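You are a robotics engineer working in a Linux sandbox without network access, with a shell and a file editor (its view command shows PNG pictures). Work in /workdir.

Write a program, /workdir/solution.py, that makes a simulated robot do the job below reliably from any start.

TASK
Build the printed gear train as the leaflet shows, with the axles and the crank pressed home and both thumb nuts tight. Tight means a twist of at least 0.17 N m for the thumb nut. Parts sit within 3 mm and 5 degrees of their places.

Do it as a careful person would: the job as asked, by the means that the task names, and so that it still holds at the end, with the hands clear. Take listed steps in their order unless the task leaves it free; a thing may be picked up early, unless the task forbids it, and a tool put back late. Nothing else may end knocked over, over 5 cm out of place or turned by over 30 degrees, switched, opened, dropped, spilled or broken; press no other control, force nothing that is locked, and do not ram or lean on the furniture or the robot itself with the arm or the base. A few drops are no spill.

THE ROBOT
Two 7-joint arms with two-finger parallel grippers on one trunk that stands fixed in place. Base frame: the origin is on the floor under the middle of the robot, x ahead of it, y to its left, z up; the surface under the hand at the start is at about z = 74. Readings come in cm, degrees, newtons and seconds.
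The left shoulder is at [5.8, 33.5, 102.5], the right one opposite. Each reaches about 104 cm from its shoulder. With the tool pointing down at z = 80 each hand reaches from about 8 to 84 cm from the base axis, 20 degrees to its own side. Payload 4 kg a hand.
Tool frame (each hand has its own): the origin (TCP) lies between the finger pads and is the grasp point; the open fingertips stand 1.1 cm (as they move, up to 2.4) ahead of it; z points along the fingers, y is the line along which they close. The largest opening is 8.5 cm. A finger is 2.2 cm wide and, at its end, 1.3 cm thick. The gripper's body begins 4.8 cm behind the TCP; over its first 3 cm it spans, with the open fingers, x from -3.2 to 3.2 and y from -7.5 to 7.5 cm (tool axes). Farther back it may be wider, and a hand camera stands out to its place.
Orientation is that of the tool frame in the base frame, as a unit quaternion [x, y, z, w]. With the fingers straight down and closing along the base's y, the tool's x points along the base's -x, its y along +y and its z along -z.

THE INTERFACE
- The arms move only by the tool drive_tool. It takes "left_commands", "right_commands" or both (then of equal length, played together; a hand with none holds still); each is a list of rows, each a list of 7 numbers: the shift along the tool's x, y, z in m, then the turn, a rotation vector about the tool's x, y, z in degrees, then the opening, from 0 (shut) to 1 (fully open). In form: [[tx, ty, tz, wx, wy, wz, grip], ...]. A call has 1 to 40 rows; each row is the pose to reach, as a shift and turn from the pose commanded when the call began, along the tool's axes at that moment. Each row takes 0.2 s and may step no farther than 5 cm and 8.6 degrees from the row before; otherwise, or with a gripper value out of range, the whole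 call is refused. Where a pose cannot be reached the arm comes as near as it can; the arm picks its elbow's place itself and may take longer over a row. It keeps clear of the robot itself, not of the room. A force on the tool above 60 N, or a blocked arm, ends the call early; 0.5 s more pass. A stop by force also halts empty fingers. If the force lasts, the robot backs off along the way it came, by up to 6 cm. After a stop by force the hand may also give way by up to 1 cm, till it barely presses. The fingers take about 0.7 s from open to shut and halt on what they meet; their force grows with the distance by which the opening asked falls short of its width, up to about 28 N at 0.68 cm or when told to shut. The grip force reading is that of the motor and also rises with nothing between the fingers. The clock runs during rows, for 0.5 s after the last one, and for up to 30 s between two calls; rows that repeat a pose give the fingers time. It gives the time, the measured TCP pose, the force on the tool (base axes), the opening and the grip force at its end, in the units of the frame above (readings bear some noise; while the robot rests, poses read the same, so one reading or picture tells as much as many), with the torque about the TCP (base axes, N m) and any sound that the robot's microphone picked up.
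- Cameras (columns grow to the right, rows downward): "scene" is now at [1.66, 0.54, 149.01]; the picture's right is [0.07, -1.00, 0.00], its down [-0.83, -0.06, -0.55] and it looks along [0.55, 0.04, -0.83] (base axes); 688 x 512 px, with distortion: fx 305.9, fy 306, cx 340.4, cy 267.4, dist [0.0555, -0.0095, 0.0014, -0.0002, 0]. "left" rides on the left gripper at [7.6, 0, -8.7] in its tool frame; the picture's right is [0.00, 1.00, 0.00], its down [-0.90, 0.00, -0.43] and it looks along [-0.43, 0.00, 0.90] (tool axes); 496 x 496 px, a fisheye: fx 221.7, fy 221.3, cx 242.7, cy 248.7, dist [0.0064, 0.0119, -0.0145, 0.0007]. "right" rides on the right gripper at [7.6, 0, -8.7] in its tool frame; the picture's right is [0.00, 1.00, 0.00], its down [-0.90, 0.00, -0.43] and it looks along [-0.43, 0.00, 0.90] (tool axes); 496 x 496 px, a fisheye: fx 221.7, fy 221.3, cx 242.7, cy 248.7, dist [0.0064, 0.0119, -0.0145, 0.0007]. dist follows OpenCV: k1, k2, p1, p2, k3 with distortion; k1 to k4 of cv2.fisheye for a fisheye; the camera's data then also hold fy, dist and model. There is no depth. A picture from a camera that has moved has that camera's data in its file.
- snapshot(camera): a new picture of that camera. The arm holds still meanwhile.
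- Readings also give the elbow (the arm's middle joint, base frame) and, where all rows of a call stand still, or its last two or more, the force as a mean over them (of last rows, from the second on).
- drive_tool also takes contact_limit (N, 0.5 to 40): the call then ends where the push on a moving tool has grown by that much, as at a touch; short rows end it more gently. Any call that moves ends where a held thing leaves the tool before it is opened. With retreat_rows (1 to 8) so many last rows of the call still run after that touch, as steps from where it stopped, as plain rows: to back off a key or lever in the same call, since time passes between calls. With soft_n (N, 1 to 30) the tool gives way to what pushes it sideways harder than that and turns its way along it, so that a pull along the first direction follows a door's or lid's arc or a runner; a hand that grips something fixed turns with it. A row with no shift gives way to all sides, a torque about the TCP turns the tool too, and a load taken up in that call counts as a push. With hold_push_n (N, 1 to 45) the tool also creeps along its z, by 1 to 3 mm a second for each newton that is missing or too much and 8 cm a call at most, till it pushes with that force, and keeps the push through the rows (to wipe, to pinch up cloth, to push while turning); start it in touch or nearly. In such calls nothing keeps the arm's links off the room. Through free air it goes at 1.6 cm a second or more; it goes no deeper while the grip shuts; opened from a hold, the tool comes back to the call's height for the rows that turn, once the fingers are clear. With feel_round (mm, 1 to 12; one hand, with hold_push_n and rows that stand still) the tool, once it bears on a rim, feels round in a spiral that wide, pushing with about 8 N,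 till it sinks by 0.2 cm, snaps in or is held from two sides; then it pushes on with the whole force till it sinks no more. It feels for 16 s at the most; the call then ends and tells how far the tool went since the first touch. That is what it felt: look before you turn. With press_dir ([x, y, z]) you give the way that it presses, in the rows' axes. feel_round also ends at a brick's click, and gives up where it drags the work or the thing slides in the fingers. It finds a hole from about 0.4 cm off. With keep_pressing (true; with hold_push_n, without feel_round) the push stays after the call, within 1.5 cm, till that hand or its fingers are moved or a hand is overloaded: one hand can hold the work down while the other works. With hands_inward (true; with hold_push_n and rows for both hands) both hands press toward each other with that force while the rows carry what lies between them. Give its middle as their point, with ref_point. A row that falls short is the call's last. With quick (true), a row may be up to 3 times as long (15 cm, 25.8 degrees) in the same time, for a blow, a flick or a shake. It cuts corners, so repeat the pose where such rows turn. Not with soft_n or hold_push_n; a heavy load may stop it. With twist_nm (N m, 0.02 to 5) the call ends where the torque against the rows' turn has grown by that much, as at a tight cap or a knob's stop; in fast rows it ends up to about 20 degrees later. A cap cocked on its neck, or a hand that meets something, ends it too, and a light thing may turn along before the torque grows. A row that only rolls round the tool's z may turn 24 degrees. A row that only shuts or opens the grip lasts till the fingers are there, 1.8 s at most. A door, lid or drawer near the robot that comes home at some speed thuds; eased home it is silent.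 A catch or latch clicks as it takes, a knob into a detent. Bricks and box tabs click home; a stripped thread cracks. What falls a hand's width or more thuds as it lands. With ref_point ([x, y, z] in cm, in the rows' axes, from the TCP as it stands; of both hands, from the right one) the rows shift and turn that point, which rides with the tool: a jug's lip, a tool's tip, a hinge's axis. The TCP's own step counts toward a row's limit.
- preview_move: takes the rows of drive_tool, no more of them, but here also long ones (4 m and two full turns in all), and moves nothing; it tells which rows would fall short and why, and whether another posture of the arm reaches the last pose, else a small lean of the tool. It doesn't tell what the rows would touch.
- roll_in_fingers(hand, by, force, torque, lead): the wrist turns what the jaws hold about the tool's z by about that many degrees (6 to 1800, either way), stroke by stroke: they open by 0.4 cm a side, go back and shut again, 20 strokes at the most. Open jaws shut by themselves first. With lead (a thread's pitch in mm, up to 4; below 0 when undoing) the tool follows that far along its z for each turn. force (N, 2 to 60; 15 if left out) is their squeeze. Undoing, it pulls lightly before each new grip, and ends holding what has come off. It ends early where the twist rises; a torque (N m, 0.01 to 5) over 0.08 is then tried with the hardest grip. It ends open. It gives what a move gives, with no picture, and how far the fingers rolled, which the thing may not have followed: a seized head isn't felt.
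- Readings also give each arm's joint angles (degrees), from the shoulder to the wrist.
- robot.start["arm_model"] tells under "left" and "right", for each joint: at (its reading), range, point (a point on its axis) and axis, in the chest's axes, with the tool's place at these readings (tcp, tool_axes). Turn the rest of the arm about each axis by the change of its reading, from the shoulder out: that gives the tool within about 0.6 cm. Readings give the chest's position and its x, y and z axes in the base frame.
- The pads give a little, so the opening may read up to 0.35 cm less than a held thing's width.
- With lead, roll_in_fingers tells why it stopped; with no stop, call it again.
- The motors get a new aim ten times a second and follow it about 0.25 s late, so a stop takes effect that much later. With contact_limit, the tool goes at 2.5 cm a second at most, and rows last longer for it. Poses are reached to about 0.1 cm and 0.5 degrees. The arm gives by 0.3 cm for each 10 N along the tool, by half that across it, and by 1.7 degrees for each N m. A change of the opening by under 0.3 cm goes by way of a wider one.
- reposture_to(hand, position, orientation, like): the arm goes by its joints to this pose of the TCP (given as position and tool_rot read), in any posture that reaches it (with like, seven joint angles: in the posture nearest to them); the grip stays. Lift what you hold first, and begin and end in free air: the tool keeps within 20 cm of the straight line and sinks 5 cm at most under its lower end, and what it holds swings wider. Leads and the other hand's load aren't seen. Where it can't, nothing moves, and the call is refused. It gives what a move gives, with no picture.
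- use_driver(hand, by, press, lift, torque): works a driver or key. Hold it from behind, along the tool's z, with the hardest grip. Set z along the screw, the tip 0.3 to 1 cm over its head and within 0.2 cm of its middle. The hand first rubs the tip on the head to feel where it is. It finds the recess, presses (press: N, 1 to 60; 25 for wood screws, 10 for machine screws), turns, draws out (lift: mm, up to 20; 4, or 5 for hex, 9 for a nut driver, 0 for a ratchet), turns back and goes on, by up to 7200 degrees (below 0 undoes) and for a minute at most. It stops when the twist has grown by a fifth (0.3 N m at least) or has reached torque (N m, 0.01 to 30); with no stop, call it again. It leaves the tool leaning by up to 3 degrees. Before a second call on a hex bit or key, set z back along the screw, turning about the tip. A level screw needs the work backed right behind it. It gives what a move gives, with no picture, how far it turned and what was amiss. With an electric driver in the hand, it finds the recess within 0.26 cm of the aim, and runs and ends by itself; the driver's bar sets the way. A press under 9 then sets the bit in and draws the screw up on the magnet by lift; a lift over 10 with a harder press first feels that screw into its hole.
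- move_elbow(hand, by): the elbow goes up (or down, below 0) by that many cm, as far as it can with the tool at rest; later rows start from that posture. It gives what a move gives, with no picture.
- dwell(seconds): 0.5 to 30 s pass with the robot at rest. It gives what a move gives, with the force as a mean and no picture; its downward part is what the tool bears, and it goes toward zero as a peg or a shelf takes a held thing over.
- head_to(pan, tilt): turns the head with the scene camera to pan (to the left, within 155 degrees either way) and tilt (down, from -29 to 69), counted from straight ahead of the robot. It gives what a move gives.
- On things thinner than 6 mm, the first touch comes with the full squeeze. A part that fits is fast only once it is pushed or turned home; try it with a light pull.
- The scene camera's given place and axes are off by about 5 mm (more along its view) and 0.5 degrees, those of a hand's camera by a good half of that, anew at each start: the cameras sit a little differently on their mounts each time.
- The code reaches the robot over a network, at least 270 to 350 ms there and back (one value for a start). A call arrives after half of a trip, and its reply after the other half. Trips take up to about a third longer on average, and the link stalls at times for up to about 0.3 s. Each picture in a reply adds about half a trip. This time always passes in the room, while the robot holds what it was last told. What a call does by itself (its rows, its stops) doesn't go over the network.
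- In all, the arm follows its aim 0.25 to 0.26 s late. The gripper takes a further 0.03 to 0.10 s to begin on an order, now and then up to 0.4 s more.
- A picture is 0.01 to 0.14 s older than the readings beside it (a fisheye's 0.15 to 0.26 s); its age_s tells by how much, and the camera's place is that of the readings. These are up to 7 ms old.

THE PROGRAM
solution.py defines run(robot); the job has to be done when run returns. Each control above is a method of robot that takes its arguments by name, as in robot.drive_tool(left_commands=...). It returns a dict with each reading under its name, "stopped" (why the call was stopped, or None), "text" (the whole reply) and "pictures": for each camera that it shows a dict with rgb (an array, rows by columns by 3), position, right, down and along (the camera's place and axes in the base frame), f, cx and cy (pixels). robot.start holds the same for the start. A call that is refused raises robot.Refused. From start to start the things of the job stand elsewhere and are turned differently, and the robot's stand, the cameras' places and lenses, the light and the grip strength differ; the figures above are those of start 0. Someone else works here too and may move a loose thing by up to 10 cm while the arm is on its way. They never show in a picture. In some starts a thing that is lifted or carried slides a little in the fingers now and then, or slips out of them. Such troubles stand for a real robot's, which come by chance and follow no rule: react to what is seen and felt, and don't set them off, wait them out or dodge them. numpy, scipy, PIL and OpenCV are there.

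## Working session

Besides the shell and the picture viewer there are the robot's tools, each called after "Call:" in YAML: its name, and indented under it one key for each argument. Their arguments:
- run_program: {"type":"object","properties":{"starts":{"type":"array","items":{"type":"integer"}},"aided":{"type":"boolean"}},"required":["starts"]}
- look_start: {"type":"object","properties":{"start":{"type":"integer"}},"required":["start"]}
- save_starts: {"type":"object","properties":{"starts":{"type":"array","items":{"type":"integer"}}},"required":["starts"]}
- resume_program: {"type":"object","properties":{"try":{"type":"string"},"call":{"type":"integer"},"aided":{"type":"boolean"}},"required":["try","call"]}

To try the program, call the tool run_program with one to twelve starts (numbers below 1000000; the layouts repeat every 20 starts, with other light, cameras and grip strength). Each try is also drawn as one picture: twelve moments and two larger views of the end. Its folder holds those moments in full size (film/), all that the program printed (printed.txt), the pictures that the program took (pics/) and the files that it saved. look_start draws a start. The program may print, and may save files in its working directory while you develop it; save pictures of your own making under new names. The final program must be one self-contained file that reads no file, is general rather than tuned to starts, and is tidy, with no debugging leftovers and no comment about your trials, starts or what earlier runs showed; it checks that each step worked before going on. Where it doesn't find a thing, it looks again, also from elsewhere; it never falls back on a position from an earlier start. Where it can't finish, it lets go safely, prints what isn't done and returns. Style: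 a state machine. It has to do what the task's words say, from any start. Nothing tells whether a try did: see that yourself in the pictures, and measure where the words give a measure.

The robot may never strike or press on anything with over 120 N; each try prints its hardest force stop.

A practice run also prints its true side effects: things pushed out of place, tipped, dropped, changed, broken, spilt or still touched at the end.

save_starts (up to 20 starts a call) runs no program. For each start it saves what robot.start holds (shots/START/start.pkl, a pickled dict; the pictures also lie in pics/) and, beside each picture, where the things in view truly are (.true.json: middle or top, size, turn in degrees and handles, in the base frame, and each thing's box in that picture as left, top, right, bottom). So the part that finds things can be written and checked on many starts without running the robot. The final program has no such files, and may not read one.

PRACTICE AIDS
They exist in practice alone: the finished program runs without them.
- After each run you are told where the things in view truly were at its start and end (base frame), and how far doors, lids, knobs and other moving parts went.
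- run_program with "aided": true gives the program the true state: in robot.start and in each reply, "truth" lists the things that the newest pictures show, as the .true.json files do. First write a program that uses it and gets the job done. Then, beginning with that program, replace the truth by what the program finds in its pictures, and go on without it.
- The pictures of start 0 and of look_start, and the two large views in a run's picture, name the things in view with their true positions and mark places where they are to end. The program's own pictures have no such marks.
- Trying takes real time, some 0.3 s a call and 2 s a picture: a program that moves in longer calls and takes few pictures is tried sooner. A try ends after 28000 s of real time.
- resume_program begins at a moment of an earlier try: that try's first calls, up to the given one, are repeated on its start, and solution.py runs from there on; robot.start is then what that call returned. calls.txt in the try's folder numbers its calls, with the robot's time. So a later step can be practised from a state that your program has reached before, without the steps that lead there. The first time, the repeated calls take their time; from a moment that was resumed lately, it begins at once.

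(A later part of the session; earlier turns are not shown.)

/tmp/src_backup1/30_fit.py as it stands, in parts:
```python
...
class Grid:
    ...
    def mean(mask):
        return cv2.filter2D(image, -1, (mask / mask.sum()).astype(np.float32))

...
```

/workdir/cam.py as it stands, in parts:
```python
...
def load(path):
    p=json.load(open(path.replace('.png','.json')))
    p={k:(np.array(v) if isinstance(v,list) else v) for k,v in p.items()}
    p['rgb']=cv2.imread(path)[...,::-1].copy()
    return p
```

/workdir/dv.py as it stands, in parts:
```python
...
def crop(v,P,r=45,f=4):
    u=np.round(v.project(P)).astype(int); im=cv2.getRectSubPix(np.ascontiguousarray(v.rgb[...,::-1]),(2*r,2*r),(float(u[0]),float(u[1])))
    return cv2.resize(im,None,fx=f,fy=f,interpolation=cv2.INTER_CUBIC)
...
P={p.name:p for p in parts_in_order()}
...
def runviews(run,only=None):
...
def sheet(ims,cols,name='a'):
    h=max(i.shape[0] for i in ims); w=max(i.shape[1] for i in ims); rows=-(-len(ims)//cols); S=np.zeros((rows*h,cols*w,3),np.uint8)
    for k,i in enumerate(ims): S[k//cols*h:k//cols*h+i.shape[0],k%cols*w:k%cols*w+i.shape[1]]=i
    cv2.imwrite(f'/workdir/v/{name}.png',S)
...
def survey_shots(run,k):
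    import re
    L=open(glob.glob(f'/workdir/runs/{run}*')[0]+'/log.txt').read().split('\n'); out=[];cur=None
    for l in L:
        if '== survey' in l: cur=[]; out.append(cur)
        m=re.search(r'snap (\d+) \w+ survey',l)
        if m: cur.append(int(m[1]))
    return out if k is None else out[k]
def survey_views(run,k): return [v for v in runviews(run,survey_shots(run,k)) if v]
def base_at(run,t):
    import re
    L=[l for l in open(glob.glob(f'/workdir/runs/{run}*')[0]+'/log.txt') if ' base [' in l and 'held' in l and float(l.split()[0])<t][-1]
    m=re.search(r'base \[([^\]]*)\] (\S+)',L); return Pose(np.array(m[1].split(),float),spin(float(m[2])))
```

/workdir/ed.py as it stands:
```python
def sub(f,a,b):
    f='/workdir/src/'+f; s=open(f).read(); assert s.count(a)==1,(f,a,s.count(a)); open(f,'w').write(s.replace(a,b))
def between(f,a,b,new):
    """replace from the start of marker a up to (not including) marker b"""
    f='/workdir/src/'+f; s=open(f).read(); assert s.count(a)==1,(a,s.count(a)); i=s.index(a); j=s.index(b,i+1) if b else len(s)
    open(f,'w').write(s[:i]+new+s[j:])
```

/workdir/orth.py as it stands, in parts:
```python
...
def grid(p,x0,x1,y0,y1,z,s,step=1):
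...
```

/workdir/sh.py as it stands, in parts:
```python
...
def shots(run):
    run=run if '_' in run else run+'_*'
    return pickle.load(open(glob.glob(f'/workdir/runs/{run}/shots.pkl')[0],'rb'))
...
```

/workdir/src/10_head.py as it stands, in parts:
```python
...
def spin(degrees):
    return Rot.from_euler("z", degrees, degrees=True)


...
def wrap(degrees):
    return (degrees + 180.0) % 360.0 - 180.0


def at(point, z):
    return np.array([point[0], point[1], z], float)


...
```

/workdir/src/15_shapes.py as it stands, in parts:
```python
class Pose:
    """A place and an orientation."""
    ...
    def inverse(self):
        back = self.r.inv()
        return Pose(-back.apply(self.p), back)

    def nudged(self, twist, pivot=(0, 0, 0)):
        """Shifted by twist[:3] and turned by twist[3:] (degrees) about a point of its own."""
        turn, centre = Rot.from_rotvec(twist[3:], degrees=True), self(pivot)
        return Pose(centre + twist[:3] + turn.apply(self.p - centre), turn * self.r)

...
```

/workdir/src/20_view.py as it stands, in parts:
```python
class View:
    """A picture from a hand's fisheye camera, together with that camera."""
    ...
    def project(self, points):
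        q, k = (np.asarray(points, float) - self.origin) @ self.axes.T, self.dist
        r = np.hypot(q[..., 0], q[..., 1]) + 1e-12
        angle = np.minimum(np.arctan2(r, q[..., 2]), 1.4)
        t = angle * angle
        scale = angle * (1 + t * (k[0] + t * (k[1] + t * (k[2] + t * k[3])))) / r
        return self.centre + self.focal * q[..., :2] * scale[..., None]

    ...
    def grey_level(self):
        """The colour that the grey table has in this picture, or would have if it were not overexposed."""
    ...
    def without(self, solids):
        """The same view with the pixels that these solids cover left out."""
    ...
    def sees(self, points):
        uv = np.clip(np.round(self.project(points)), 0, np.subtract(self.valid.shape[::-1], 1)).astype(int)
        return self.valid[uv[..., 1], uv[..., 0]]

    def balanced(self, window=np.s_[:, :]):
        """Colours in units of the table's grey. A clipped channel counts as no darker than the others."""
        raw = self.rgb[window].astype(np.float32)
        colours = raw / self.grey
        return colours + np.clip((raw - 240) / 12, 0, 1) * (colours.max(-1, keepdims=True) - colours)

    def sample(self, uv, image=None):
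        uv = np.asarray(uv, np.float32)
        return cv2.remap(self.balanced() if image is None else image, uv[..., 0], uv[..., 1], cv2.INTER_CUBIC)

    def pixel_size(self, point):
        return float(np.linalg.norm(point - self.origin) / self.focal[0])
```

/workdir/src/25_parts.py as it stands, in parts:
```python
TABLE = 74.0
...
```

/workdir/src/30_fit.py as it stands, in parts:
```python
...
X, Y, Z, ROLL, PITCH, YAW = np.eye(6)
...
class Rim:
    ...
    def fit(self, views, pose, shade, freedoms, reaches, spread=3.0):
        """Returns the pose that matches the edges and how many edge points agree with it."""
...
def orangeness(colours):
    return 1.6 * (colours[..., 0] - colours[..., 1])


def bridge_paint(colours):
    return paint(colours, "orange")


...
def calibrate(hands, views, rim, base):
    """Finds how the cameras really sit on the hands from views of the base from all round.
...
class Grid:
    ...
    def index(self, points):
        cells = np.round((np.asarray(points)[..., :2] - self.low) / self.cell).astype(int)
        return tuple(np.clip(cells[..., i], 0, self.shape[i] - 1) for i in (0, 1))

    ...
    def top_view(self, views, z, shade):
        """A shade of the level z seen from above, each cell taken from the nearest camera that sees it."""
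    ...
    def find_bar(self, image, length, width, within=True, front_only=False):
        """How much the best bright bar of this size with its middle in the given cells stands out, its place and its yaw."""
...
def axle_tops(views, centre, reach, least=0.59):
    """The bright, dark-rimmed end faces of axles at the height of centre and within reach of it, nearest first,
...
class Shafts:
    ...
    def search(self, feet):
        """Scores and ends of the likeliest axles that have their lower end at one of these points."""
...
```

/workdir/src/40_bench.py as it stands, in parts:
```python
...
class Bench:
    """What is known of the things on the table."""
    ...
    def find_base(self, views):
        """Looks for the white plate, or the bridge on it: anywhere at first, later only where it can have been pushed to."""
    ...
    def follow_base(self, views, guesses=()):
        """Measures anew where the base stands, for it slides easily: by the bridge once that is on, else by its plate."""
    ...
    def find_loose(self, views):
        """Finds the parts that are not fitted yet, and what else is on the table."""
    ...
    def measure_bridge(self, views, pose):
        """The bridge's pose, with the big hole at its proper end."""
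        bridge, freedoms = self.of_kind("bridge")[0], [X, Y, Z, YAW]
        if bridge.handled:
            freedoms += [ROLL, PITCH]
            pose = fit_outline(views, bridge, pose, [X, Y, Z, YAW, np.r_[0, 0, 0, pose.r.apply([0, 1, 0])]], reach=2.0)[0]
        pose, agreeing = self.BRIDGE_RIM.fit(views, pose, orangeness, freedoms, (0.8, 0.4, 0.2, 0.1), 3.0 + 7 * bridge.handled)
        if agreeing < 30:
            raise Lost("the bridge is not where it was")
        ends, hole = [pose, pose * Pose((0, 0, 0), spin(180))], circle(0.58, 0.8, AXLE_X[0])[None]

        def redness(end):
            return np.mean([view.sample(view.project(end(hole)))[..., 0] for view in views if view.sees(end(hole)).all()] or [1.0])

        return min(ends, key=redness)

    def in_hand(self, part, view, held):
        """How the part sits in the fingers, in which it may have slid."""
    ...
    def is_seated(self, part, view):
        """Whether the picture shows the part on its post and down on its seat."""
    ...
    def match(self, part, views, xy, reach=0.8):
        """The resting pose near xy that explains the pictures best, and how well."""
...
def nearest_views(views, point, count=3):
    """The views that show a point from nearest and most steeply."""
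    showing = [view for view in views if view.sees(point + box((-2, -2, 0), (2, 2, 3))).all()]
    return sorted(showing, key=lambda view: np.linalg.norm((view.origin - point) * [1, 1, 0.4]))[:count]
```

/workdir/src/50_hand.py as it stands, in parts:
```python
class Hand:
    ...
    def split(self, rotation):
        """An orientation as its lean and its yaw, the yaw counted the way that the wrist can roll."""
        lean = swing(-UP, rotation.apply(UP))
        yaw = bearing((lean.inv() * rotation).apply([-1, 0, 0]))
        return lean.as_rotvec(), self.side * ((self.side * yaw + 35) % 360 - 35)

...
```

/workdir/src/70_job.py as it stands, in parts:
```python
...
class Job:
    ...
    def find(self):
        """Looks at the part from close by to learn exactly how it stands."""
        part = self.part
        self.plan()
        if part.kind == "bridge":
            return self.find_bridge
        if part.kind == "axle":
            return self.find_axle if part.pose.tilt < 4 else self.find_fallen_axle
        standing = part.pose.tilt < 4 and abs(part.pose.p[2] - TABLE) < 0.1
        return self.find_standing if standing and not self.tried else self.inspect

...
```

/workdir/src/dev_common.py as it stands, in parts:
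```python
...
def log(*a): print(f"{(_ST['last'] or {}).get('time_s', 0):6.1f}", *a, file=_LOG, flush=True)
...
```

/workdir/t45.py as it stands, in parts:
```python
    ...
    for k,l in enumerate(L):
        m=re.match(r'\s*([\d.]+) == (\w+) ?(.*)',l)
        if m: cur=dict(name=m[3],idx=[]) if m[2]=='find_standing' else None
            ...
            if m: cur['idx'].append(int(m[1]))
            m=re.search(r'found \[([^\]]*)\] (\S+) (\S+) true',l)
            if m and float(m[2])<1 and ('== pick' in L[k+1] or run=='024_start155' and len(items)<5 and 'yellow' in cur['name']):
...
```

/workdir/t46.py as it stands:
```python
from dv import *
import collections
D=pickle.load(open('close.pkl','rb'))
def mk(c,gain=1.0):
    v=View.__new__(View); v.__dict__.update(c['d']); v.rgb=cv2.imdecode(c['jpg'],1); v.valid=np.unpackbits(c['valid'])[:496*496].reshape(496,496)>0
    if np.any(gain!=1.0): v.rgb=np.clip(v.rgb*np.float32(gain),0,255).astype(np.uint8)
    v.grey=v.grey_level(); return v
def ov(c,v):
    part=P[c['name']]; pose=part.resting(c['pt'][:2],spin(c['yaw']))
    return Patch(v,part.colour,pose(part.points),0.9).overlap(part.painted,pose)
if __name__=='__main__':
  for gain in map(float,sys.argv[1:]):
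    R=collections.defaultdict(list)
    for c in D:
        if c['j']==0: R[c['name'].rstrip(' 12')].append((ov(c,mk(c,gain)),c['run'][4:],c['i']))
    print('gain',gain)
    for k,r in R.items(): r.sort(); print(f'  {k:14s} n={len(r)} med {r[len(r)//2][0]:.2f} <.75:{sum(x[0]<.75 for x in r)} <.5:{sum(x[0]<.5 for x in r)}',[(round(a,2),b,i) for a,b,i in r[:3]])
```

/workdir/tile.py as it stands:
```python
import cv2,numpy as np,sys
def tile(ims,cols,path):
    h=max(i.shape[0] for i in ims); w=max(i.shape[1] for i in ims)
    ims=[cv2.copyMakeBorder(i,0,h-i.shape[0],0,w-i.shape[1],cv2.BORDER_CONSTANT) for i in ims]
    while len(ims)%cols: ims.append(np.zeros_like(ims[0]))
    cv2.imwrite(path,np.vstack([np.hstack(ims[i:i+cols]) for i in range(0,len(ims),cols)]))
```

```bash
cd /workdir; cat > t50.py <<'EOF'
from dv import *
import re
def stats(run,gain):
    S=survey_views(run,0); L=open(f'runs/{run}/log.txt').read()
    m=re.search(r'LOOSE bridge \[([^\]]*)\] \S+ (\S+)',L); br=Pose(np.array(m[1].split(),float)+[0,0,.4],spin(float(m[2])))
    top=br(np.array([[x,y,0] for x in(-9.7,-5.5,-1.9,1.9,5.6,9.7) for y in(-.5,0,.5)])); wood=br(np.array([[x,y,-1.8] for x in(-10,-5,0,7,11) for y in(-2.6,)]+[[x,-5.1,-.8] for x in(-11.2,-7.6,-4,-.4)]))
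    for v in S: v.rgb=np.clip(v.rgb*np.float32(gain),0,255).astype('uint8'); v.grey=v.grey_level()
    B=Bench(); T=B.grid.top_view(S,TABLE+2.3,bridge_paint); sc=B.grid.find_bar(T,26.2,2.2)[0]
    print(run,gain,'score',round(sc,2))
    for v in nearest_views(S,br.p,3):
        o=[]
        for pts in(top,wood):
            pts=pts[v.sees(pts)]; c=v.sample(v.project(pts)[None])[0]; raw=v.sample(v.project(pts)[None],v.rgb)[0]; hsv=cv2.cvtColor(c[None],cv2.COLOR_RGB2HSV)[0]
            o+=[np.median(raw,0).astype(int),np.median(hsv,0),round(float(np.median(orangeness(c))),2),'|']
        print('   ',v.grey.astype(int),*o)
    return S,br
if __name__=='__main__':
    ims=[]
    for run,g in (('024_start155',1),('020_start82',1),('021_start108',1),('021_start108',1.35),('022_start129',1),('022_start127',1),('022_start127',1.35)):
        S,br=stats(run,g); ims+=[crop(v,br.p,170,1) for v in nearest_views(S,br.p,2)]
    sheet(ims,4)
EOF
python3 t50.py
```

```text
024_start155 1 score 0.26
    [225 217 188] [255 163  81] [27.48  0.62  1.13] 0.61 | [208 155  92] [33.73  0.46  0.92] 0.29 |
    [264 230 188] [254 207 122] [48.4   0.33  0.96] 0.1 | [255 205 124] [45.98  0.32  0.96] 0.11 |
    [230 224 194] [255 167  74] [29.75  0.65  1.1 ] 0.58 | [218 169  99] [33.03  0.47  0.94] 0.3 |
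020_start82 1 score 0.56
    [218 205 176] [254 147  70] [25.38  0.66  1.16] 0.71 | [198 149  89] [33.27  0.43  0.91] 0.29 |
    [225 212 183] [255 159  76] [28.4   0.63  1.13] 0.6 | [206 154  86] [34.25  0.49  0.91] 0.3 |
    [242 227 197] [255 168  84] [30.48  0.59  1.05] 0.5 | [221 166  94] [34.15  0.49  0.91] 0.3 |
021_start108 1 score 0.79
    [216 217 189] [254 151  53] [27.22  0.76  1.17] 0.77 | [189 155 101] [32.91  0.43  0.88] 0.29 |
    [193 196 172] [238 134  47] [25.53  0.78  1.23] 0.87 | [174 139  75] [33.65  0.51  0.9 ] 0.31 |
    [204 207 180] [254 150  56] [26.4   0.75  1.24] 0.83 | [186 151  84] [32.99  0.5   0.91] 0.31 |
021_start108 1.35 score 0.23
    [294 290 246] [255 203  71] [42.23  0.67  0.87] 0.27 | [255 209 135] [34.38  0.36  0.87] 0.13 |
    [260 262 228] [255 180  64] [35.29  0.71  0.98] 0.46 | [234 187 101] [34.36  0.5   0.9 ] 0.29 |
    [271 274 237] [255 202  75] [40.47  0.66  0.94] 0.32 | [251 203 113] [35.19  0.49  0.92] 0.29 |
022_start129 1 score 0.87
    [143 135 115] [185  88  22] [25.31  0.85  1.3 ] 1.02 | [122  91  50] [32.88  0.51  0.85] 0.32 |
    [154 148 124] [229 121  42] [24.77  0.77  1.49] 1.07 | [167 127  72] [32.45  0.46  1.08] 0.35 |
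    [146 139 118] [192  92  22] [25.21  0.86  1.32] 1.04 | [132  96  49] [33.51  0.54  0.9 ] 0.34 |
022_start127 1 score 0.82
    [167 171 160] [216 114  41] [23.65  0.8   1.3 ] 1.01 | [137 107  67] [31.88  0.5   0.82] 0.31 |
    [155 157 140] [230 130  55] [23.76  0.74  1.49] 1.06 | [165 137  86] [32.81  0.41  1.06] 0.33 |
    [169 174 162] [224 117  40] [23.85  0.82  1.33] 1.05 | [152 120  72] [32.27  0.5   0.9 ] 0.33 |
022_start127 1.35 score 0.71
    [225 230 214] [255 153  55] [28.26  0.77  1.13] 0.75 | [185 144  90] [31.74  0.5   0.82] 0.31 |
    [208 211 188] [255 175  74] [31.22  0.68  1.22] 0.63 | [222 185 116] [32.46  0.41  1.06] 0.34 |
    [226 232 217] [255 158  54] [29.63  0.78  1.13] 0.72 | [205 162  96] [32.35  0.5   0.91] 0.33 |
```

View /workdir/v/a.png

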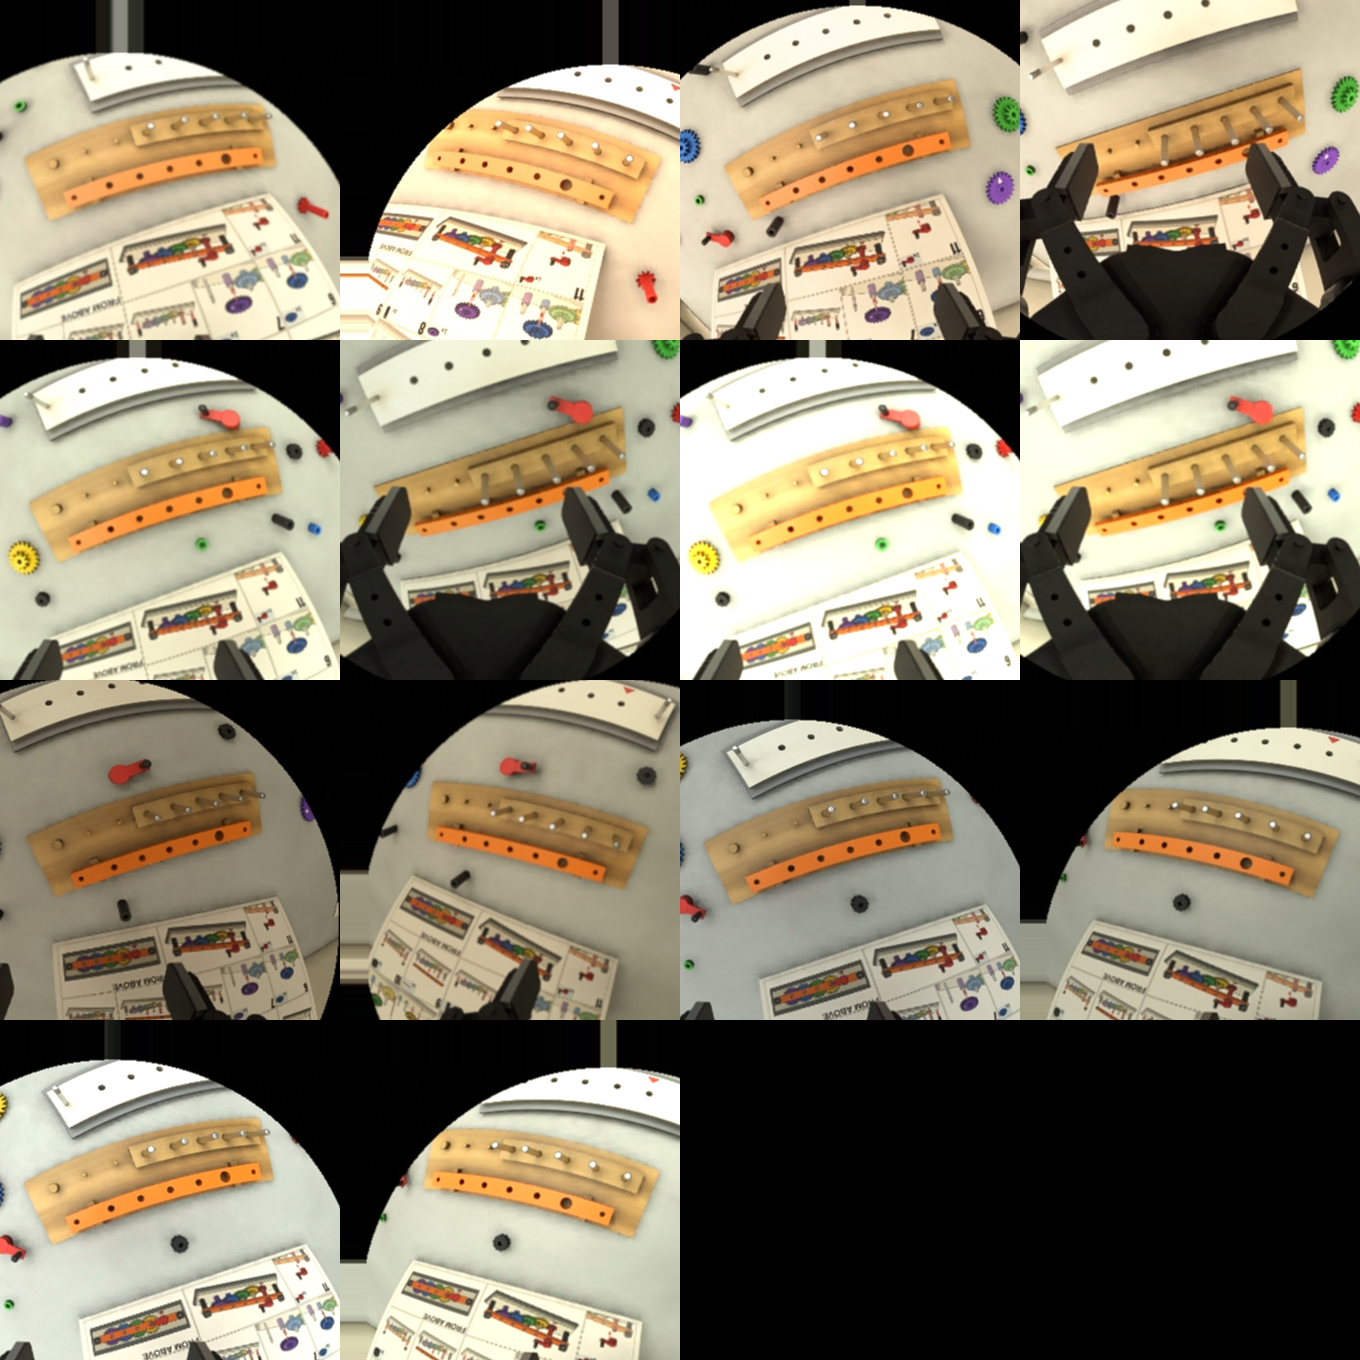

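```bash
cd /workdir; cat > t49.py <<'EOF'
# replays the perception of whole runs with the pictures brought to a level (left, right)
import sys; level=[float(x) for x in sys.argv[1].split(',')]; what=sys.argv[2]
import dv
_p=dv.pks
import functools,numpy as np
@functools.lru_cache(2)
def pk(run):
    S=_p(run)
    for h,lv in zip(('left','right'),level):
        if not lv: continue
        G=[]
        for p in [p for p in S if p['hand']==h][::3]:
            v=dv.View.__new__(dv.View); v.rgb=p['rgb']; v.valid=np.zeros((496,496),bool); v.valid[40:300,80:420]=True; G.append(v.grey_level().max())
        gain=lv/np.median(G)
        for p in S:
            if p['hand']==h: p['rgb']=np.clip(p['rgb']*np.float32(gain),0,255).astype('uint8')
    return S
dv.pks=pk
from dv import *
import re
for run in sys.argv[3:]:
    L=open(f'runs/{run}/log.txt').read().split('\n'); V=runviews(run); out=[]; B=Bench()
    if 's' in what:
      try:
        S=survey_views(run,0); g=B.find_base(S[:4]); base0=base_at(run,220)
        HH=list({id(v.hand):v.hand for v in S}.values()); m0=[h.mount.copy() for h in HH]
        for h in HH: h.mount=np.zeros(6)
        b,ag=calibrate(HH,S,B.BASE_RIM,g); B.base=Pose(at(b.p,TABLE),b.r)
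        out.append(f'agree {ag:.2f} dmount {max(abs(h.mount-m).max() for h,m in zip(HH,m0)):.2f} dbase {np.linalg.norm(b.p[:2]-base0.p[:2]):.2f}')
        B.find_loose(S); loose={}
        for l in L:
            m=re.search(r'LOOSE (.*?) \[([^\]]*)\]',l)
            if m: loose.setdefault(m[1],np.array(m[2].split(),float))
            if '== choose' in l: break
        bad=[p.name for p in B.parts if p.name in loose and (p.pose is None or np.linalg.norm(p.pose(p.middle)-loose[p.name])>0.5)]
        out.append(f'bad {bad} clutter {(B.clutter>0).mean():.2f} leaflet {bool(B.leaflet)}')
      except Lost as e: out.append(f'SURVEY {e}')
    st=None; E=dict(axle=[],offer=[],offerB=[],check=[],bridge=[]); names=[p.name for p in B.parts]
    for k,l in enumerate(L if 'r' in what else []):
        m=re.match(r'\s*([\d.]+) == (\w+) ?(.*)',l)
        if m:
            st,name,idx=m[2],m[3],[]
            if name:
                part=B.parts[names.index(name)]
                for j,p in enumerate(B.parts): p.fitted=j<names.index(name)
            continue
        m=re.search(r'snap (\d+)',l)
        if m: idx.append(int(m[1]))
        m=re.search(r'found \[([^\]]*)\] (\S+) (\S+) true',l)
        try:
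            if m and st=='find_axle' and 'pick' in L[k+1]:
                top=np.array(m[1].split(),float)+part.middle; t=axle_tops([V[i] for i in idx],top,1.5); E['axle'].append(np.linalg.norm(t[0][0]-top) if t else 9)
            if m and st=='find_bridge' and 'pick' in L[k+1] and float(m[2])<1:
                pose=Pose(np.array(m[1].split(),float)-part.middle,spin(float(m[3]))); q=B.measure_bridge([V[i] for i in idx],pose.nudged([.15,-.15,0,0,0,.3])); E['bridge'].append(np.linalg.norm(q.p-pose.p)+abs(wrap(q.yaw-pose.yaw))/10)
            m=re.search(r'base \[([^\]]*)\] (\S+) true .* held \[([^\]]*)\] \[([^\]]*)\]',l)
            if m and idx and 'TROUBLE' not in L[k-1]:
                b=B.base=Pose(np.array(m[1].split(),float),spin(float(m[2]))); held=Pose(np.array(m[3].split(),float),Rot.from_rotvec(np.array(m[4].split(),float),degrees=True)); v=V[idx[0]]
                h2=B.in_hand(part,v,held); B.follow_base([v.without([(v.tool*held)(s) for s in part.solids])]); E['offerB' if names.index(name)>13 else 'offer'].append(np.linalg.norm(B.base.p-b.p)+abs(wrap(B.base.yaw-b.yaw))*.2+np.linalg.norm(h2.p-held.p)); B.base=b
            if 'CHECK' in l and idx and 'TROUBLE' not in L[k-1] and not B.is_seated(part,V[idx[0]]): out.append(f'UNSEATED {name} {np.round(B.last_check,2)}')
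        except Lost as e: out.append(f'LOST {st} {name};')
    print(run[4:],*out,{k:float(round(max(e),2)) for k,e in E.items() if e},flush=True)
EOF
R="021_start108 023_start130 021_start100 022_start127 023_start151 023_start134"
(python3 t49.py 0,0 r 020_start82 $R > /tmp/a1 2>&1; python3 t49.py 235,235 sr $R >> /tmp/a1 2>&1) &  python3 t49.py 260,260 sr $R > /tmp/a2 2>&1; wait; cat /tmp/a1; echo; cat /tmp/a2
```

```text
start82 {'axle': 0.03, 'offer': 0.03, 'offerB': 0.07, 'bridge': 0.9}
start108 UNSEATED thumb nut 1 [0.56 0.81] {'axle': 0.03, 'offer': 0.02, 'offerB': 0.05, 'bridge': 0.01}
start130 {'axle': 0.03, 'offer': 0.05, 'offerB': 0.04, 'bridge': 0.03}
start100 {'axle': 0.03}
start127 {'axle': 0.03, 'offer': 0.01, 'offerB': 0.02, 'bridge': 0.01}
start151 {'axle': 0.03, 'offer': 0.01, 'offerB': 0.02, 'bridge': 0.01}
start134 {'axle': 0.03, 'offer': 0.01, 'offerB': 0.12, 'bridge': 0.03}
start108 agree 0.99 dmount 0.02 dbase 0.04 bad [] clutter 0.10 leaflet True UNSEATED thumb nut 1 [0.56 0.81] {'axle': 0.03, 'offer': 0.05, 'offerB': 0.1, 'bridge': 0.72}
start130 agree 0.92 dmount 0.05 dbase 0.04 SURVEY the rack is not in view {'axle': 0.03, 'offer': 0.06, 'offerB': 0.14, 'bridge': 1.08}
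start100 agree 0.99 dmount 0.02 dbase 0.00 bad [] clutter 0.09 leaflet True {'axle': 0.03}
start127 agree 0.99 dmount 0.04 dbase 0.05 bad [] clutter 0.09 leaflet True {'axle': 0.03, 'offer': 0.03, 'offerB': 0.15, 'bridge': 0.2}
start151 agree 1.00 dmount 0.02 dbase 0.04 SURVEY the rack is not in view {'axle': 0.03, 'offer': 0.02, 'offerB': 0.12, 'bridge': 0.21}
start134 agree 0.98 dmount 0.05 dbase 0.01 SURVEY the rack is not in view {'axle': 0.03, 'offer': 0.02, 'offerB': 0.17, 'bridge': 0.25}

start108 agree 0.96 dmount 0.11 dbase 0.05 SURVEY the rack is not in view UNSEATED thumb nut 1 [0.56 0.82] {'axle': 0.03, 'offer': 0.08, 'offerB': 0.14, 'bridge': 1.04}
start130 agree 0.88 dmount 0.09 dbase 0.04 SURVEY the rack is not in view {'axle': 0.03, 'offer': 0.14, 'offerB': 0.22, 'bridge': 2.34}
start100 agree 0.97 dmount 0.05 dbase 0.00 SURVEY the rack is not in view {'axle': 0.03}
start127 agree 0.97 dmount 0.10 dbase 0.05 SURVEY the rack is not in view {'axle': 0.03, 'offer': 0.05, 'offerB': 0.2, 'bridge': 1.1}
start151 agree 0.98 dmount 0.05 dbase 0.04 SURVEY the rack is not in view {'axle': 0.03, 'offer': 0.06, 'offerB': 0.15, 'bridge': 1.06}
start134 agree 0.95 dmount 0.11 dbase 0.01 SURVEY the rack is not in view {'axle': 0.03, 'offer': 0.06, 'offerB': 0.17, 'bridge': 1.45}
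```

```bash
cd /workdir; cat > t51.py <<'EOF'
from dv import *
import re
R={}; D=[]
for d in sorted(glob.glob('runs/01[3-9]_start*')+glob.glob('runs/02*_start*')):
    try: f=open(d+'/shots.pks','rb')
    except: continue
    S=[]
    try:
        while True: S.append(pickle.load(f))
    except EOFError: pass
    lv=[]
    for h in('left','right'):
        G=[]
        for p in [p for p in S if p['hand']==h][:40:3]:
            v=View.__new__(View); v.rgb=cv2.imdecode(p['rgb'],1); v.valid=np.zeros((496,496),bool); v.valid[40:300,80:420]=True; G.append(v.grey_level().max())
        lv.append(np.median(G) if G else np.nan)
    R[d.split('start')[1]]=lv
A=np.array([r for r in R.values() if not np.isnan(r).any()]); print(len(A),A.mean(0),A.std(0),np.corrcoef(A.T)[0,1]); print(np.sort(A.max(1))[-12:],np.sort(A.min(1))[-12:])
print(sorted(R.items(),key=lambda r:-max(r[1]))[:8])
# bridge looks
for d in sorted(glob.glob('runs/02[0-4]_start*')):
    run=d.split('/')[1]; L=open(d+'/log.txt').read().split('\n'); cur=None
    for k,l in enumerate(L):
        m=re.match(r'\s*([\d.]+) == (\w+) ?(.*)',l)
        if m: cur=[] if m[2]=='find_bridge' else None
        elif cur is not None:
            m=re.search(r'snap (\d+)',l)
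            if m: cur.append(int(m[1]))
            m=re.search(r'found \[([^\]]*)\] (\S+) (\S+) true',l)
            if m and len(cur)==2:
                V=[v for v in runviews(run,cur) if v]
                for v in V: v.p=v.truth=v.hand=None
                D.append(dict(run=run,V=[v.__dict__|dict(tool=None) for v in V],pt=np.array(m[1].split(),float),yaw=float(m[3]))); break
pickle.dump(D,open('bridge.pkl','wb')); print(len(D))
EOF
python3 t51.py
```

```text
84 [176.16 178.49] [21.29 18.95] 0.5860810585817038
[205.81 206.1  206.57 208.08 209.08 209.25 212.06 212.22 215.99 216.43 232.07 249.05] [187.   192.   192.01 194.65 196.57 197.06 200.   202.83 203.   206.42 210.88 222.34]
[('155', [np.float32(249.04608), np.float32(222.33942)]), ('5', [np.float32(212.05911), np.float32(183.5)]), ('26', [nan, nan]), ('31', [nan, nan]), ('82', [np.float32(210.8779), np.float32(232.07114)]), ('143', [np.float32(216.4272), np.float32(206.42438)]), ('0', [np.float32(182.5), np.float32(215.986)]), ('70', [np.float32(212.22208), np.float32(192.0)])]
51
```

```bash
cd /workdir; cat > t52.py <<'EOF'
import dv
from dv import *
D=pickle.load(open('bridge.pkl','rb')); br=P['bridge']
def mk(d,level):
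    v=View.__new__(View); v.__dict__.update(d); v.grey=v.grey_level()
    if level: v.rgb=np.clip(v.rgb*np.float32(level/v.grey.max()),0,255).astype('uint8'); v.grey=v.grey_level()
    return v
old=View.balanced
def recon(self,window=np.s_[:,:]):
    raw=self.rgb[window].astype(np.float32); c=old(self,window)
    c[...,0]+=np.clip((raw[...,0]-245)/8,0,1)*np.interp(raw[...,1],[135,190,222],[0,80,0])/self.grey[0]
    return c
VAR={'R-G':(old,lambda c:1.6*(c[...,0]-c[...,1])),
 'R-.5G-.5B':(old,lambda c:1.3*(c[...,0]-.5*c[...,1]-.5*c[...,2])),
 'R-B':(old,lambda c:(c[...,0]-c[...,2])),
 'R-.6B':(old,lambda c:(c[...,0]-.6*c[...,2])),
 'R-.3G-.4B':(old,lambda c:1.2*(c[...,0]-.3*c[...,1]-.4*c[...,2])),
 'rec R-G':(recon,lambda c:1.6*(c[...,0]-c[...,1])),
 'rec mix':(recon,lambda c:1.2*(c[...,0]-.3*c[...,1]-.4*c[...,2]))}
if __name__=='__main__':
  ref=[]
  for c in D:
    pose=Pose(c['pt']-br.middle,spin(c['yaw'])); V=[mk(d,0) for d in c['V']]; c['lv']=V[0].grey.max(); c['ref']=pose
  print(np.sort([c['lv'] for c in D]).astype(int))
  for k in sys.argv[1:]:
    View.balanced,shade=VAR[k]
    for level in (0,225,240,255,270):
        E=[]; N=[]; rng=np.random.default_rng(0)
        for c in D:
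            if c['lv']>205: continue
            V=[mk(d,level) for d in c['V']]; st=c['ref'].nudged(np.r_[rng.normal(0,.15,2),0,0,0,rng.normal(0,.3)])
            q,n=Bench.BRIDGE_RIM.fit(V,st,shade,[X,Y,Z,YAW],(.8,.4,.2,.1),3.0); E.append(np.r_[c['ref'].inverse()(q.p),wrap(q.yaw-c['ref'].yaw)]); N.append(n)
        E=np.array(E); e=np.linalg.norm(E*[1,1,1,.2],axis=1); print(f'{k:10s}',level,'bias',np.median(E,0),'p50/90/max',np.percentile(e,[50,90,100]),'>.25:',(e>.25).sum(),'n',np.percentile(N,[0,50]),flush=True)
EOF
export OMP_NUM_THREADS=1; time (python3 t52.py R-G R-.5G-.5B R-B R-.6B > /tmp/a1 & python3 t52.py R-.3G-.4B 'rec R-G' 'rec mix' > /tmp/a2; wait); cat /tmp/a1; tail -n +2 /tmp/a2
```

```text
[133 142 150 152 152 154 156 156 156 158 159 161 162 166 166 167 169 170 171 171 172 175 176 178 178 179 179 181 183 186 187 188 188 189 190 191 192 192 193 194 194 195 198 202 208 209 213 214 217
 231 277]
R-G        0 bias [-0. -0.  0.  0.] p50/90/max [0.01 0.03 0.04] >.25: 0 n [173. 220.]
R-G        225 bias [ 0.01 -0.    0.16 -0.01] p50/90/max [0.17 0.21 0.95] >.25: 1 n [113.  148.5]
R-G        240 bias [ 0.01 -0.    0.23  0.02] p50/90/max [0.24 1.05 1.27] >.25: 21 n [ 91. 126.]
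R-G        255 bias [ 0.16 -0.01  0.98  0.01] p50/90/max [1.   1.24 1.83] >.25: 39 n [ 77.  110.5]
R-G        270 bias [0.17 0.01 1.21 0.05] p50/90/max [1.22 1.66 2.12] >.25: 41 n [ 61.  101.5]
R-.5G-.5B  0 bias [0.01 0.   0.02 0.  ] p50/90/max [0.02 0.06 0.08] >.25: 0 n [167. 219.]
R-.5G-.5B  225 bias [ 0.01 -0.    0.16  0.03] p50/90/max [0.16 0.19 0.24] >.25: 0 n [126.  158.5]
R-.5G-.5B  240 bias [ 0.01 -0.    0.2  -0.05] p50/90/max [0.21 0.29 0.99] >.25: 9 n [ 92. 131.]
R-.5G-.5B  255 bias [ 0.01 -0.03  0.29 -0.04] p50/90/max [0.29 1.06 1.68] >.25: 29 n [ 81.  112.5]
R-.5G-.5B  270 bias [ 0.15 -0.    0.99  0.03] p50/90/max [1.01 1.46 1.95] >.25: 35 n [ 63.  106.5]
R-B        0 bias [ 0.01  0.    0.03 -0.  ] p50/90/max [0.03 0.07 0.1 ] >.25: 0 n [162.  211.5]
R-B        225 bias [0.01 0.   0.15 0.06] p50/90/max [0.16 0.18 0.23] >.25: 0 n [133. 161.]
R-B        240 bias [ 0.01 -0.02  0.19 -0.01] p50/90/max [0.2  0.25 0.29] >.25: 5 n [103. 136.]
R-B        255 bias [ 0.   -0.04  0.23 -0.07] p50/90/max [0.25 0.31 1.04] >.25: 21 n [ 92. 115.]
R-B        270 bias [ 0.   -0.02  0.27 -0.  ] p50/90/max [0.29 1.01 1.62] >.25: 27 n [ 61.  108.5]
R-.6B      0 bias [ 0.   -0.   -0.01 -0.  ] p50/90/max [0.02 0.03 0.05] >.25: 0 n [191. 246.]
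R-.6B      225 bias [ 0.01 -0.    0.09  0.02] p50/90/max [0.1  0.13 0.15] >.25: 0 n [146.  190.5]
R-.6B      240 bias [ 0.01 -0.01  0.13  0.01] p50/90/max [0.14 0.19 0.22] >.25: 0 n [119.  155.5]
R-.6B      255 bias [ 0.   -0.    0.16 -0.01] p50/90/max [0.17 0.25 0.39] >.25: 5 n [ 98. 133.]
R-.6B      270 bias [-0.    0.02  0.17  0.02] p50/90/max [0.19 0.26 1.03] >.25: 6 n [ 88. 119.]
 231 277]
R-.3G-.4B  0 bias [ 0.   -0.   -0.01 -0.  ] p50/90/max [0.01 0.03 0.04] >.25: 0 n [191.  244.5]
R-.3G-.4B  225 bias [ 0.01 -0.    0.1   0.03] p50/90/max [0.11 0.14 0.16] >.25: 0 n [144. 184.]
R-.3G-.4B  240 bias [ 0.   -0.01  0.15  0.01] p50/90/max [0.15 0.21 0.24] >.25: 0 n [112. 148.]
R-.3G-.4B  255 bias [ 0.   -0.01  0.18 -0.05] p50/90/max [0.19 0.27 0.44] >.25: 8 n [ 97. 126.]
R-.3G-.4B  270 bias [-0.    0.01  0.2   0.05] p50/90/max [0.21 0.3  1.16] >.25: 13 n [ 85.  113.5]
rec R-G    0 bias [-0.01 -0.   -0.02  0.01] p50/90/max [0.03 0.13 0.24] >.25: 0 n [141.  204.5]
rec R-G    225 bias [-0.01 -0.   -0.    0.  ] p50/90/max [0.05 0.09 0.2 ] >.25: 0 n [152. 213.]
rec R-G    240 bias [-0.   -0.    0.07  0.  ] p50/90/max [0.08 0.14 0.24] >.25: 0 n [146. 194.]
rec R-G    255 bias [ 0.01 -0.    0.14  0.04] p50/90/max [0.14 0.21 0.55] >.25: 2 n [ 98.  162.5]
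rec R-G    270 bias [0.02 0.   0.22 0.03] p50/90/max [0.22 0.83 1.14] >.25: 18 n [ 82. 135.]
rec mix    0 bias [-0.   -0.   -0.01 -0.  ] p50/90/max [0.02 0.06 0.21] >.25: 0 n [172. 239.]
rec mix    225 bias [-0.01 -0.   -0.01 -0.  ] p50/90/max [0.03 0.07 0.11] >.25: 0 n [190. 230.]
rec mix    240 bias [ 0.   -0.    0.03  0.  ] p50/90/max [0.04 0.08 0.15] >.25: 0 n [158.  209.5]
rec mix    255 bias [ 0.01 -0.    0.08  0.02] p50/90/max [0.08 0.12 0.17] >.25: 0 n [132.  182.5]
rec mix    270 bias [0.01 0.   0.11 0.05] p50/90/max [0.12 0.16 0.25] >.25: 0 n [113. 161.]
real	6m3.397s
user	8m58.358s
sys	1m47.053s
```

```bash
cd /workdir; cat > e1.py <<'EOF'
from ed import *
between('20_view.py','''    def balanced(self''','''    def sample(''','''    def balanced(self, window=np.s_[:, :]):
        """Colours in units of the table's grey.

        A clipped channel counts as no darker than the others, and in an orange hue the clipped red as brighter still."""
        raw = self.rgb[window].astype(np.float32)
        colours, clipped = raw / self.grey, np.clip((raw - 243) / 10, 0, 1)
        colours += clipped * (colours.max(-1, keepdims=True) - colours)
        lost_red = np.interp(raw[..., 1], [135, 190, 222], [0, 80, 0]) * (raw[..., 2] < 0.7 * raw[..., 1])
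        colours[..., 0] += clipped[..., 0] * lost_red / self.grey[0]
        return colours

''')
sub('30_fit.py','''def bridge_paint(colours):''','''def warmth(colours):
    """Tells orange from wood and from shadow, even where its red is clipped."""
    return colours @ np.float32([1.2, -0.36, -0.48])


def bridge_paint(colours):''')
sub('40_bench.py','pose, agreeing = self.BRIDGE_RIM.fit(views, pose, orangeness, freedoms,','pose, agreeing = self.BRIDGE_RIM.fit(views, pose, warmth, freedoms,')
EOF
python3 e1.py; export OMP_NUM_THREADS=1; R="021_start108 023_start130 022_start127 023_start151 023_start134"
(python3 t49.py 0,0 sr 024_start155 020_start82 > /tmp/a1 2>&1; python3 t49.py 235,235 sr $R >> /tmp/a1 2>&1) &  (python3 t49.py 255,255 sr $R > /tmp/a2 2>&1; python3 t46.py 1 1.3 >> /tmp/a2); wait; cat /tmp/a1; echo; cut -c1-200 /tmp/a2
```

```text
start155 agree 0.99 dmount 0.10 dbase 0.03 bad [] clutter 0.10 leaflet True {'axle': 0.03, 'offer': 0.02}
start82 agree 0.98 dmount 0.04 dbase 0.01 bad [] clutter 0.12 leaflet True {'axle': 0.03, 'offer': 0.04, 'offerB': 0.28, 'bridge': 0.3}
start108 agree 0.99 dmount 0.02 dbase 0.04 bad [] clutter 0.10 leaflet True UNSEATED thumb nut 1 [0.56 0.81] {'axle': 0.03, 'offer': 0.05, 'offerB': 0.29, 'bridge': 0.08}
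start130 agree 0.92 dmount 0.05 dbase 0.04 bad [] clutter 0.12 leaflet True {'axle': 0.03, 'offer': 0.06, 'offerB': 0.09, 'bridge': 0.06}
start127 agree 0.99 dmount 0.04 dbase 0.05 bad [] clutter 0.09 leaflet True {'axle': 0.03, 'offer': 0.03, 'offerB': 0.05, 'bridge': 0.01}
start151 agree 1.00 dmount 0.02 dbase 0.04 bad [] clutter 0.12 leaflet True {'axle': 0.03, 'offer': 0.02, 'offerB': 0.09, 'bridge': 0.05}
start134 agree 0.98 dmount 0.05 dbase 0.01 bad [] clutter 0.10 leaflet True {'axle': 0.03, 'offer': 0.02, 'offerB': 0.05, 'bridge': 0.05}

start108 agree 0.97 dmount 0.09 dbase 0.05 bad [] clutter 0.10 leaflet True UNSEATED thumb nut 1 [0.56 0.82] {'axle': 0.03, 'offer': 0.08, 'offerB': 0.15, 'bridge': 0.03}
start130 agree 0.88 dmount 0.09 dbase 0.04 bad ['bridge'] clutter 0.14 leaflet True {'axle': 0.03, 'offer': 0.13, 'offerB': 0.12, 'bridge': 0.09}
start127 agree 0.98 dmount 0.09 dbase 0.05 bad [] clutter 0.09 leaflet True {'axle': 0.03, 'offer': 0.04, 'offerB': 0.11, 'bridge': 0.05}
start151 agree 0.99 dmount 0.05 dbase 0.04 bad ['bridge'] clutter 0.12 leaflet True {'axle': 0.03, 'offer': 0.05, 'offerB': 0.16, 'bridge': 0.12}
start134 agree 0.96 dmount 0.10 dbase 0.01 bad [] clutter 0.09 leaflet True {'axle': 0.03, 'offer': 0.05, 'offerB': 0.18, 'bridge': 0.04}
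gain 1.0
  green spacer   n=56 med 0.94 <.75:0 <.5:0 [(0.88, 'start121', 28), (0.88, 'start143', 56), (0.89, 'start130', 81)]
  blue spacer    n=55 med 0.94 <.75:0 <.5:0 [(0.87, 'start171', 32), (0.88, 'start122', 32), (0.9, 'start126', 32)]
  pinion         n=33 med 0.83 <.75:0 <.5:0 [(0.8, 'start146', 40), (0.81, 'start117', 40), (0.81, 'start97', 79)]
  yellow gear    n=57 med 0.92 <.75:1 <.5:0 [(0.66, 'start134', 44), (0.76, 'start92', 211), (0.87, 'start155', 77)]
  green gear     n=54 med 0.91 <.75:0 <.5:0 [(0.9, 'start148', 115), (0.9, 'start148', 94), (0.9, 'start117', 50)]
  blue gear      n=58 med 0.91 <.75:0 <.5:0 [(0.9, 'start171', 52), (0.9, 'start97', 93), (0.9, 'start123', 74)]
  output gear    n=56 med 0.91 <.75:0 <.5:0 [(0.9, 'start113', 56), (0.9, 'start117', 58), (0.9, 'start148', 123)]
  pillar         n=100 med 0.91 <.75:0 <.5:0 [(0.81, 'start122', 76), (0.85, 'start130', 125), (0.85, 'start138', 71)]
  thumb nut      n=96 med 0.92 <.75:0 <.5:0 [(0.85, 'start152', 152), (0.85, 'start82', 181), (0.85, 'start141', 25)]
  crank          n=55 med 0.89 <.75:0 <.5:0 [(0.86, 'start122', 96), (0.87, 'start130', 184), (0.87, 'start140', 164)]
  purple spacer  n=54 med 0.96 <.75:0 <.5:0 [(0.92, 'start148', 60), (0.92, 'start110', 50), (0.93, 'start82', 52)]
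gain 1.3
  green spacer   n=56 med 0.94 <.75:0 <.5:0 [(0.88, 'start121', 28), (0.88, 'start143', 56), (0.89, 'start130', 81)]
  blue spacer    n=55 med 0.94 <.75:0 <.5:0 [(0.87, 'start171', 32), (0.88, 'start122', 32), (0.9, 'start113', 32)]
  pinion         n=33 med 0.83 <.75:0 <.5:0 [(0.8, 'start146', 40), (0.81, 'start117', 40), (0.81, 'start97', 79)]
  yellow gear    n=57 med 0.92 <.75:2 <.5:0 [(0.53, 'start155', 77), (0.71, 'start111', 44), (0.77, 'start133', 44)]
  green gear     n=54 med 0.91 <.75:0 <.5:0 [(0.9, 'start148', 115), (0.9, 'start148', 94), (0.9, 'start113', 48)]
  blue gear      n=58 med 0.91 <.75:0 <.5:0 [(0.9, 'start171', 52), (0.9, 'start97', 93), (0.9, 'start127', 99)]
  output gear    n=56 med 0.91 <.75:0 <.5:0 [(0.89, 'start113', 56), (0.9, 'start117', 58), (0.9, 'start148', 123)]
  pillar         n=100 med 0.91 <.75:0 <.5:0 [(0.81, 'start122', 76), (0.86, 'start92', 256), (0.86, 'start93', 207)]
  thumb nut      n=96 med 0.91 <.75:0 <.5:0 [(0.85, 'start152', 152), (0.85, 'start141', 25), (0.85, 'start82', 181)]
  crank          n=55 med 0.89 <.75:0 <.5:0 [(0.87, 'start122', 96), (0.87, 'start140', 164), (0.87, 'start130', 184)]
  purple spacer  n=54 med 0.96 <.75:0 <.5:0 [(0.92, 'start148', 60), (0.93, 'start110', 50), (0.93, 'start125', 36)]
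```

```bash
cd /workdir; cat > e1.py <<'EOF'
from ed import *
between('20_view.py','''    def balanced(self''','''    def sample(''','''    def balanced(self, window=np.s_[:, :]):
        """Colours in units of the table's grey. A clipped channel counts as no darker than the others."""
        raw = self.rgb[window].astype(np.float32)
        colours = raw / self.grey
        return colours + np.clip((raw - 240) / 12, 0, 1) * (colours.max(-1, keepdims=True) - colours)

''')
EOF
python3 e1.py; cat > t53.py <<'EOF'
from dv import *
import re
SH={'paint':bridge_paint,'warm':lambda c:np.clip(2*warmth(c)-1,0,1),'warm0':lambda c:np.clip(warmth(c),0.36,1.1)}
for run in sys.argv[1:]:
    S=survey_views(run,0); L=open(f'runs/{run}/log.txt').read(); B=Bench(); raw=[v.rgb for v in S]
    m=re.search(r'LOOSE bridge \[([^\]]*)\] \S+ (\S+)',L); c=np.array(m[1].split(),float)[:2]; d=np.linalg.norm(B.grid.xy-c,axis=-1); o=[]
    lv={h:np.median([v.grey.max() for v in S if v.hand.name==h]) for h in('left','right')}
    for level in (0,235,255):
        for v,r in zip(S,raw): v.rgb=np.clip(r*np.float32(level/lv[v.hand.name] if level else 1),0,255).astype('uint8'); v.grey=v.grey_level()
        o.append('|')
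        for k,sh in SH.items():
            T=B.grid.top_view(S,TABLE+2.3,sh); s,xy,yaw=B.grid.find_bar(T,26.2,2.2); o.append(f'{s:.2f}/{np.linalg.norm(xy-c):.1f}')
    print(run[4:],*o,flush=True)
EOF
export OMP_NUM_THREADS=1; time (python3 t53.py 024_start155 020_start82 021_start108 023_start130 022_start127 023_start151 > /tmp/a1 & python3 t53.py 023_start134 024_start145 023_start121 023_start139 022_start129 024_start142 > /tmp/a2; wait); cat /tmp/a1 /tmp/a2
```

```text
start155 | 0.26/0.6 0.35/0.3 0.22/3.0 | 0.21/34.5 0.33/0.3 0.20/65.3 | 0.20/15.5 0.25/0.3 0.20/65.3
start82 | 0.56/0.2 0.58/0.2 0.35/0.2 | 0.54/0.2 0.57/0.2 0.34/0.2 | 0.32/0.6 0.48/0.2 0.30/0.2
start108 | 0.79/0.1 0.73/0.1 0.44/0.1 | 0.33/0.7 0.49/0.1 0.30/0.1 | 0.27/20.1 0.35/0.4 0.23/0.1
start130 | 0.78/0.3 0.77/0.2 0.52/0.2 | 0.28/16.2 0.58/0.3 0.35/0.2 | 0.27/16.1 0.43/0.3 0.26/0.3
start127 | 0.82/0.2 0.78/0.2 0.52/0.2 | 0.63/0.4 0.71/0.2 0.41/0.2 | 0.27/19.3 0.54/0.2 0.33/0.2
start151 | 0.75/0.3 0.71/0.3 0.48/0.3 | 0.26/19.3 0.50/0.3 0.30/0.3 | 0.26/19.1 0.35/0.3 0.23/3.7
start134 | 0.74/0.1 0.74/0.1 0.48/0.1 | 0.30/2.5 0.58/0.1 0.34/0.1 | 0.25/16.1 0.43/0.3 0.26/0.1
start145 | 0.76/0.3 0.75/0.1 0.51/0.1 | 0.66/0.4 0.74/0.1 0.48/0.1 | 0.30/0.8 0.69/0.1 0.40/0.1
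start121 | 0.75/0.2 0.75/0.1 0.51/0.1 | 0.31/1.7 0.61/0.1 0.36/0.1 | 0.27/16.9 0.45/0.2 0.28/0.1
start139 | 0.77/0.2 0.74/0.2 0.49/0.2 | 0.30/13.9 0.56/0.3 0.33/0.3 | 0.29/13.9 0.44/0.5 0.27/0.3
start129 | 0.87/0.1 0.80/0.1 0.54/0.1 | 0.28/55.5 0.73/0.1 0.42/0.1 | 0.27/17.2 0.56/0.1 0.33/0.1
start142 | 0.72/0.2 0.75/0.2 0.50/0.2 | 0.35/0.8 0.64/0.2 0.38/0.2 | 0.21/19.2 0.47/0.4 0.29/0.4
real	1m42.308s
user	3m14.205s
sys	0m7.270s
```

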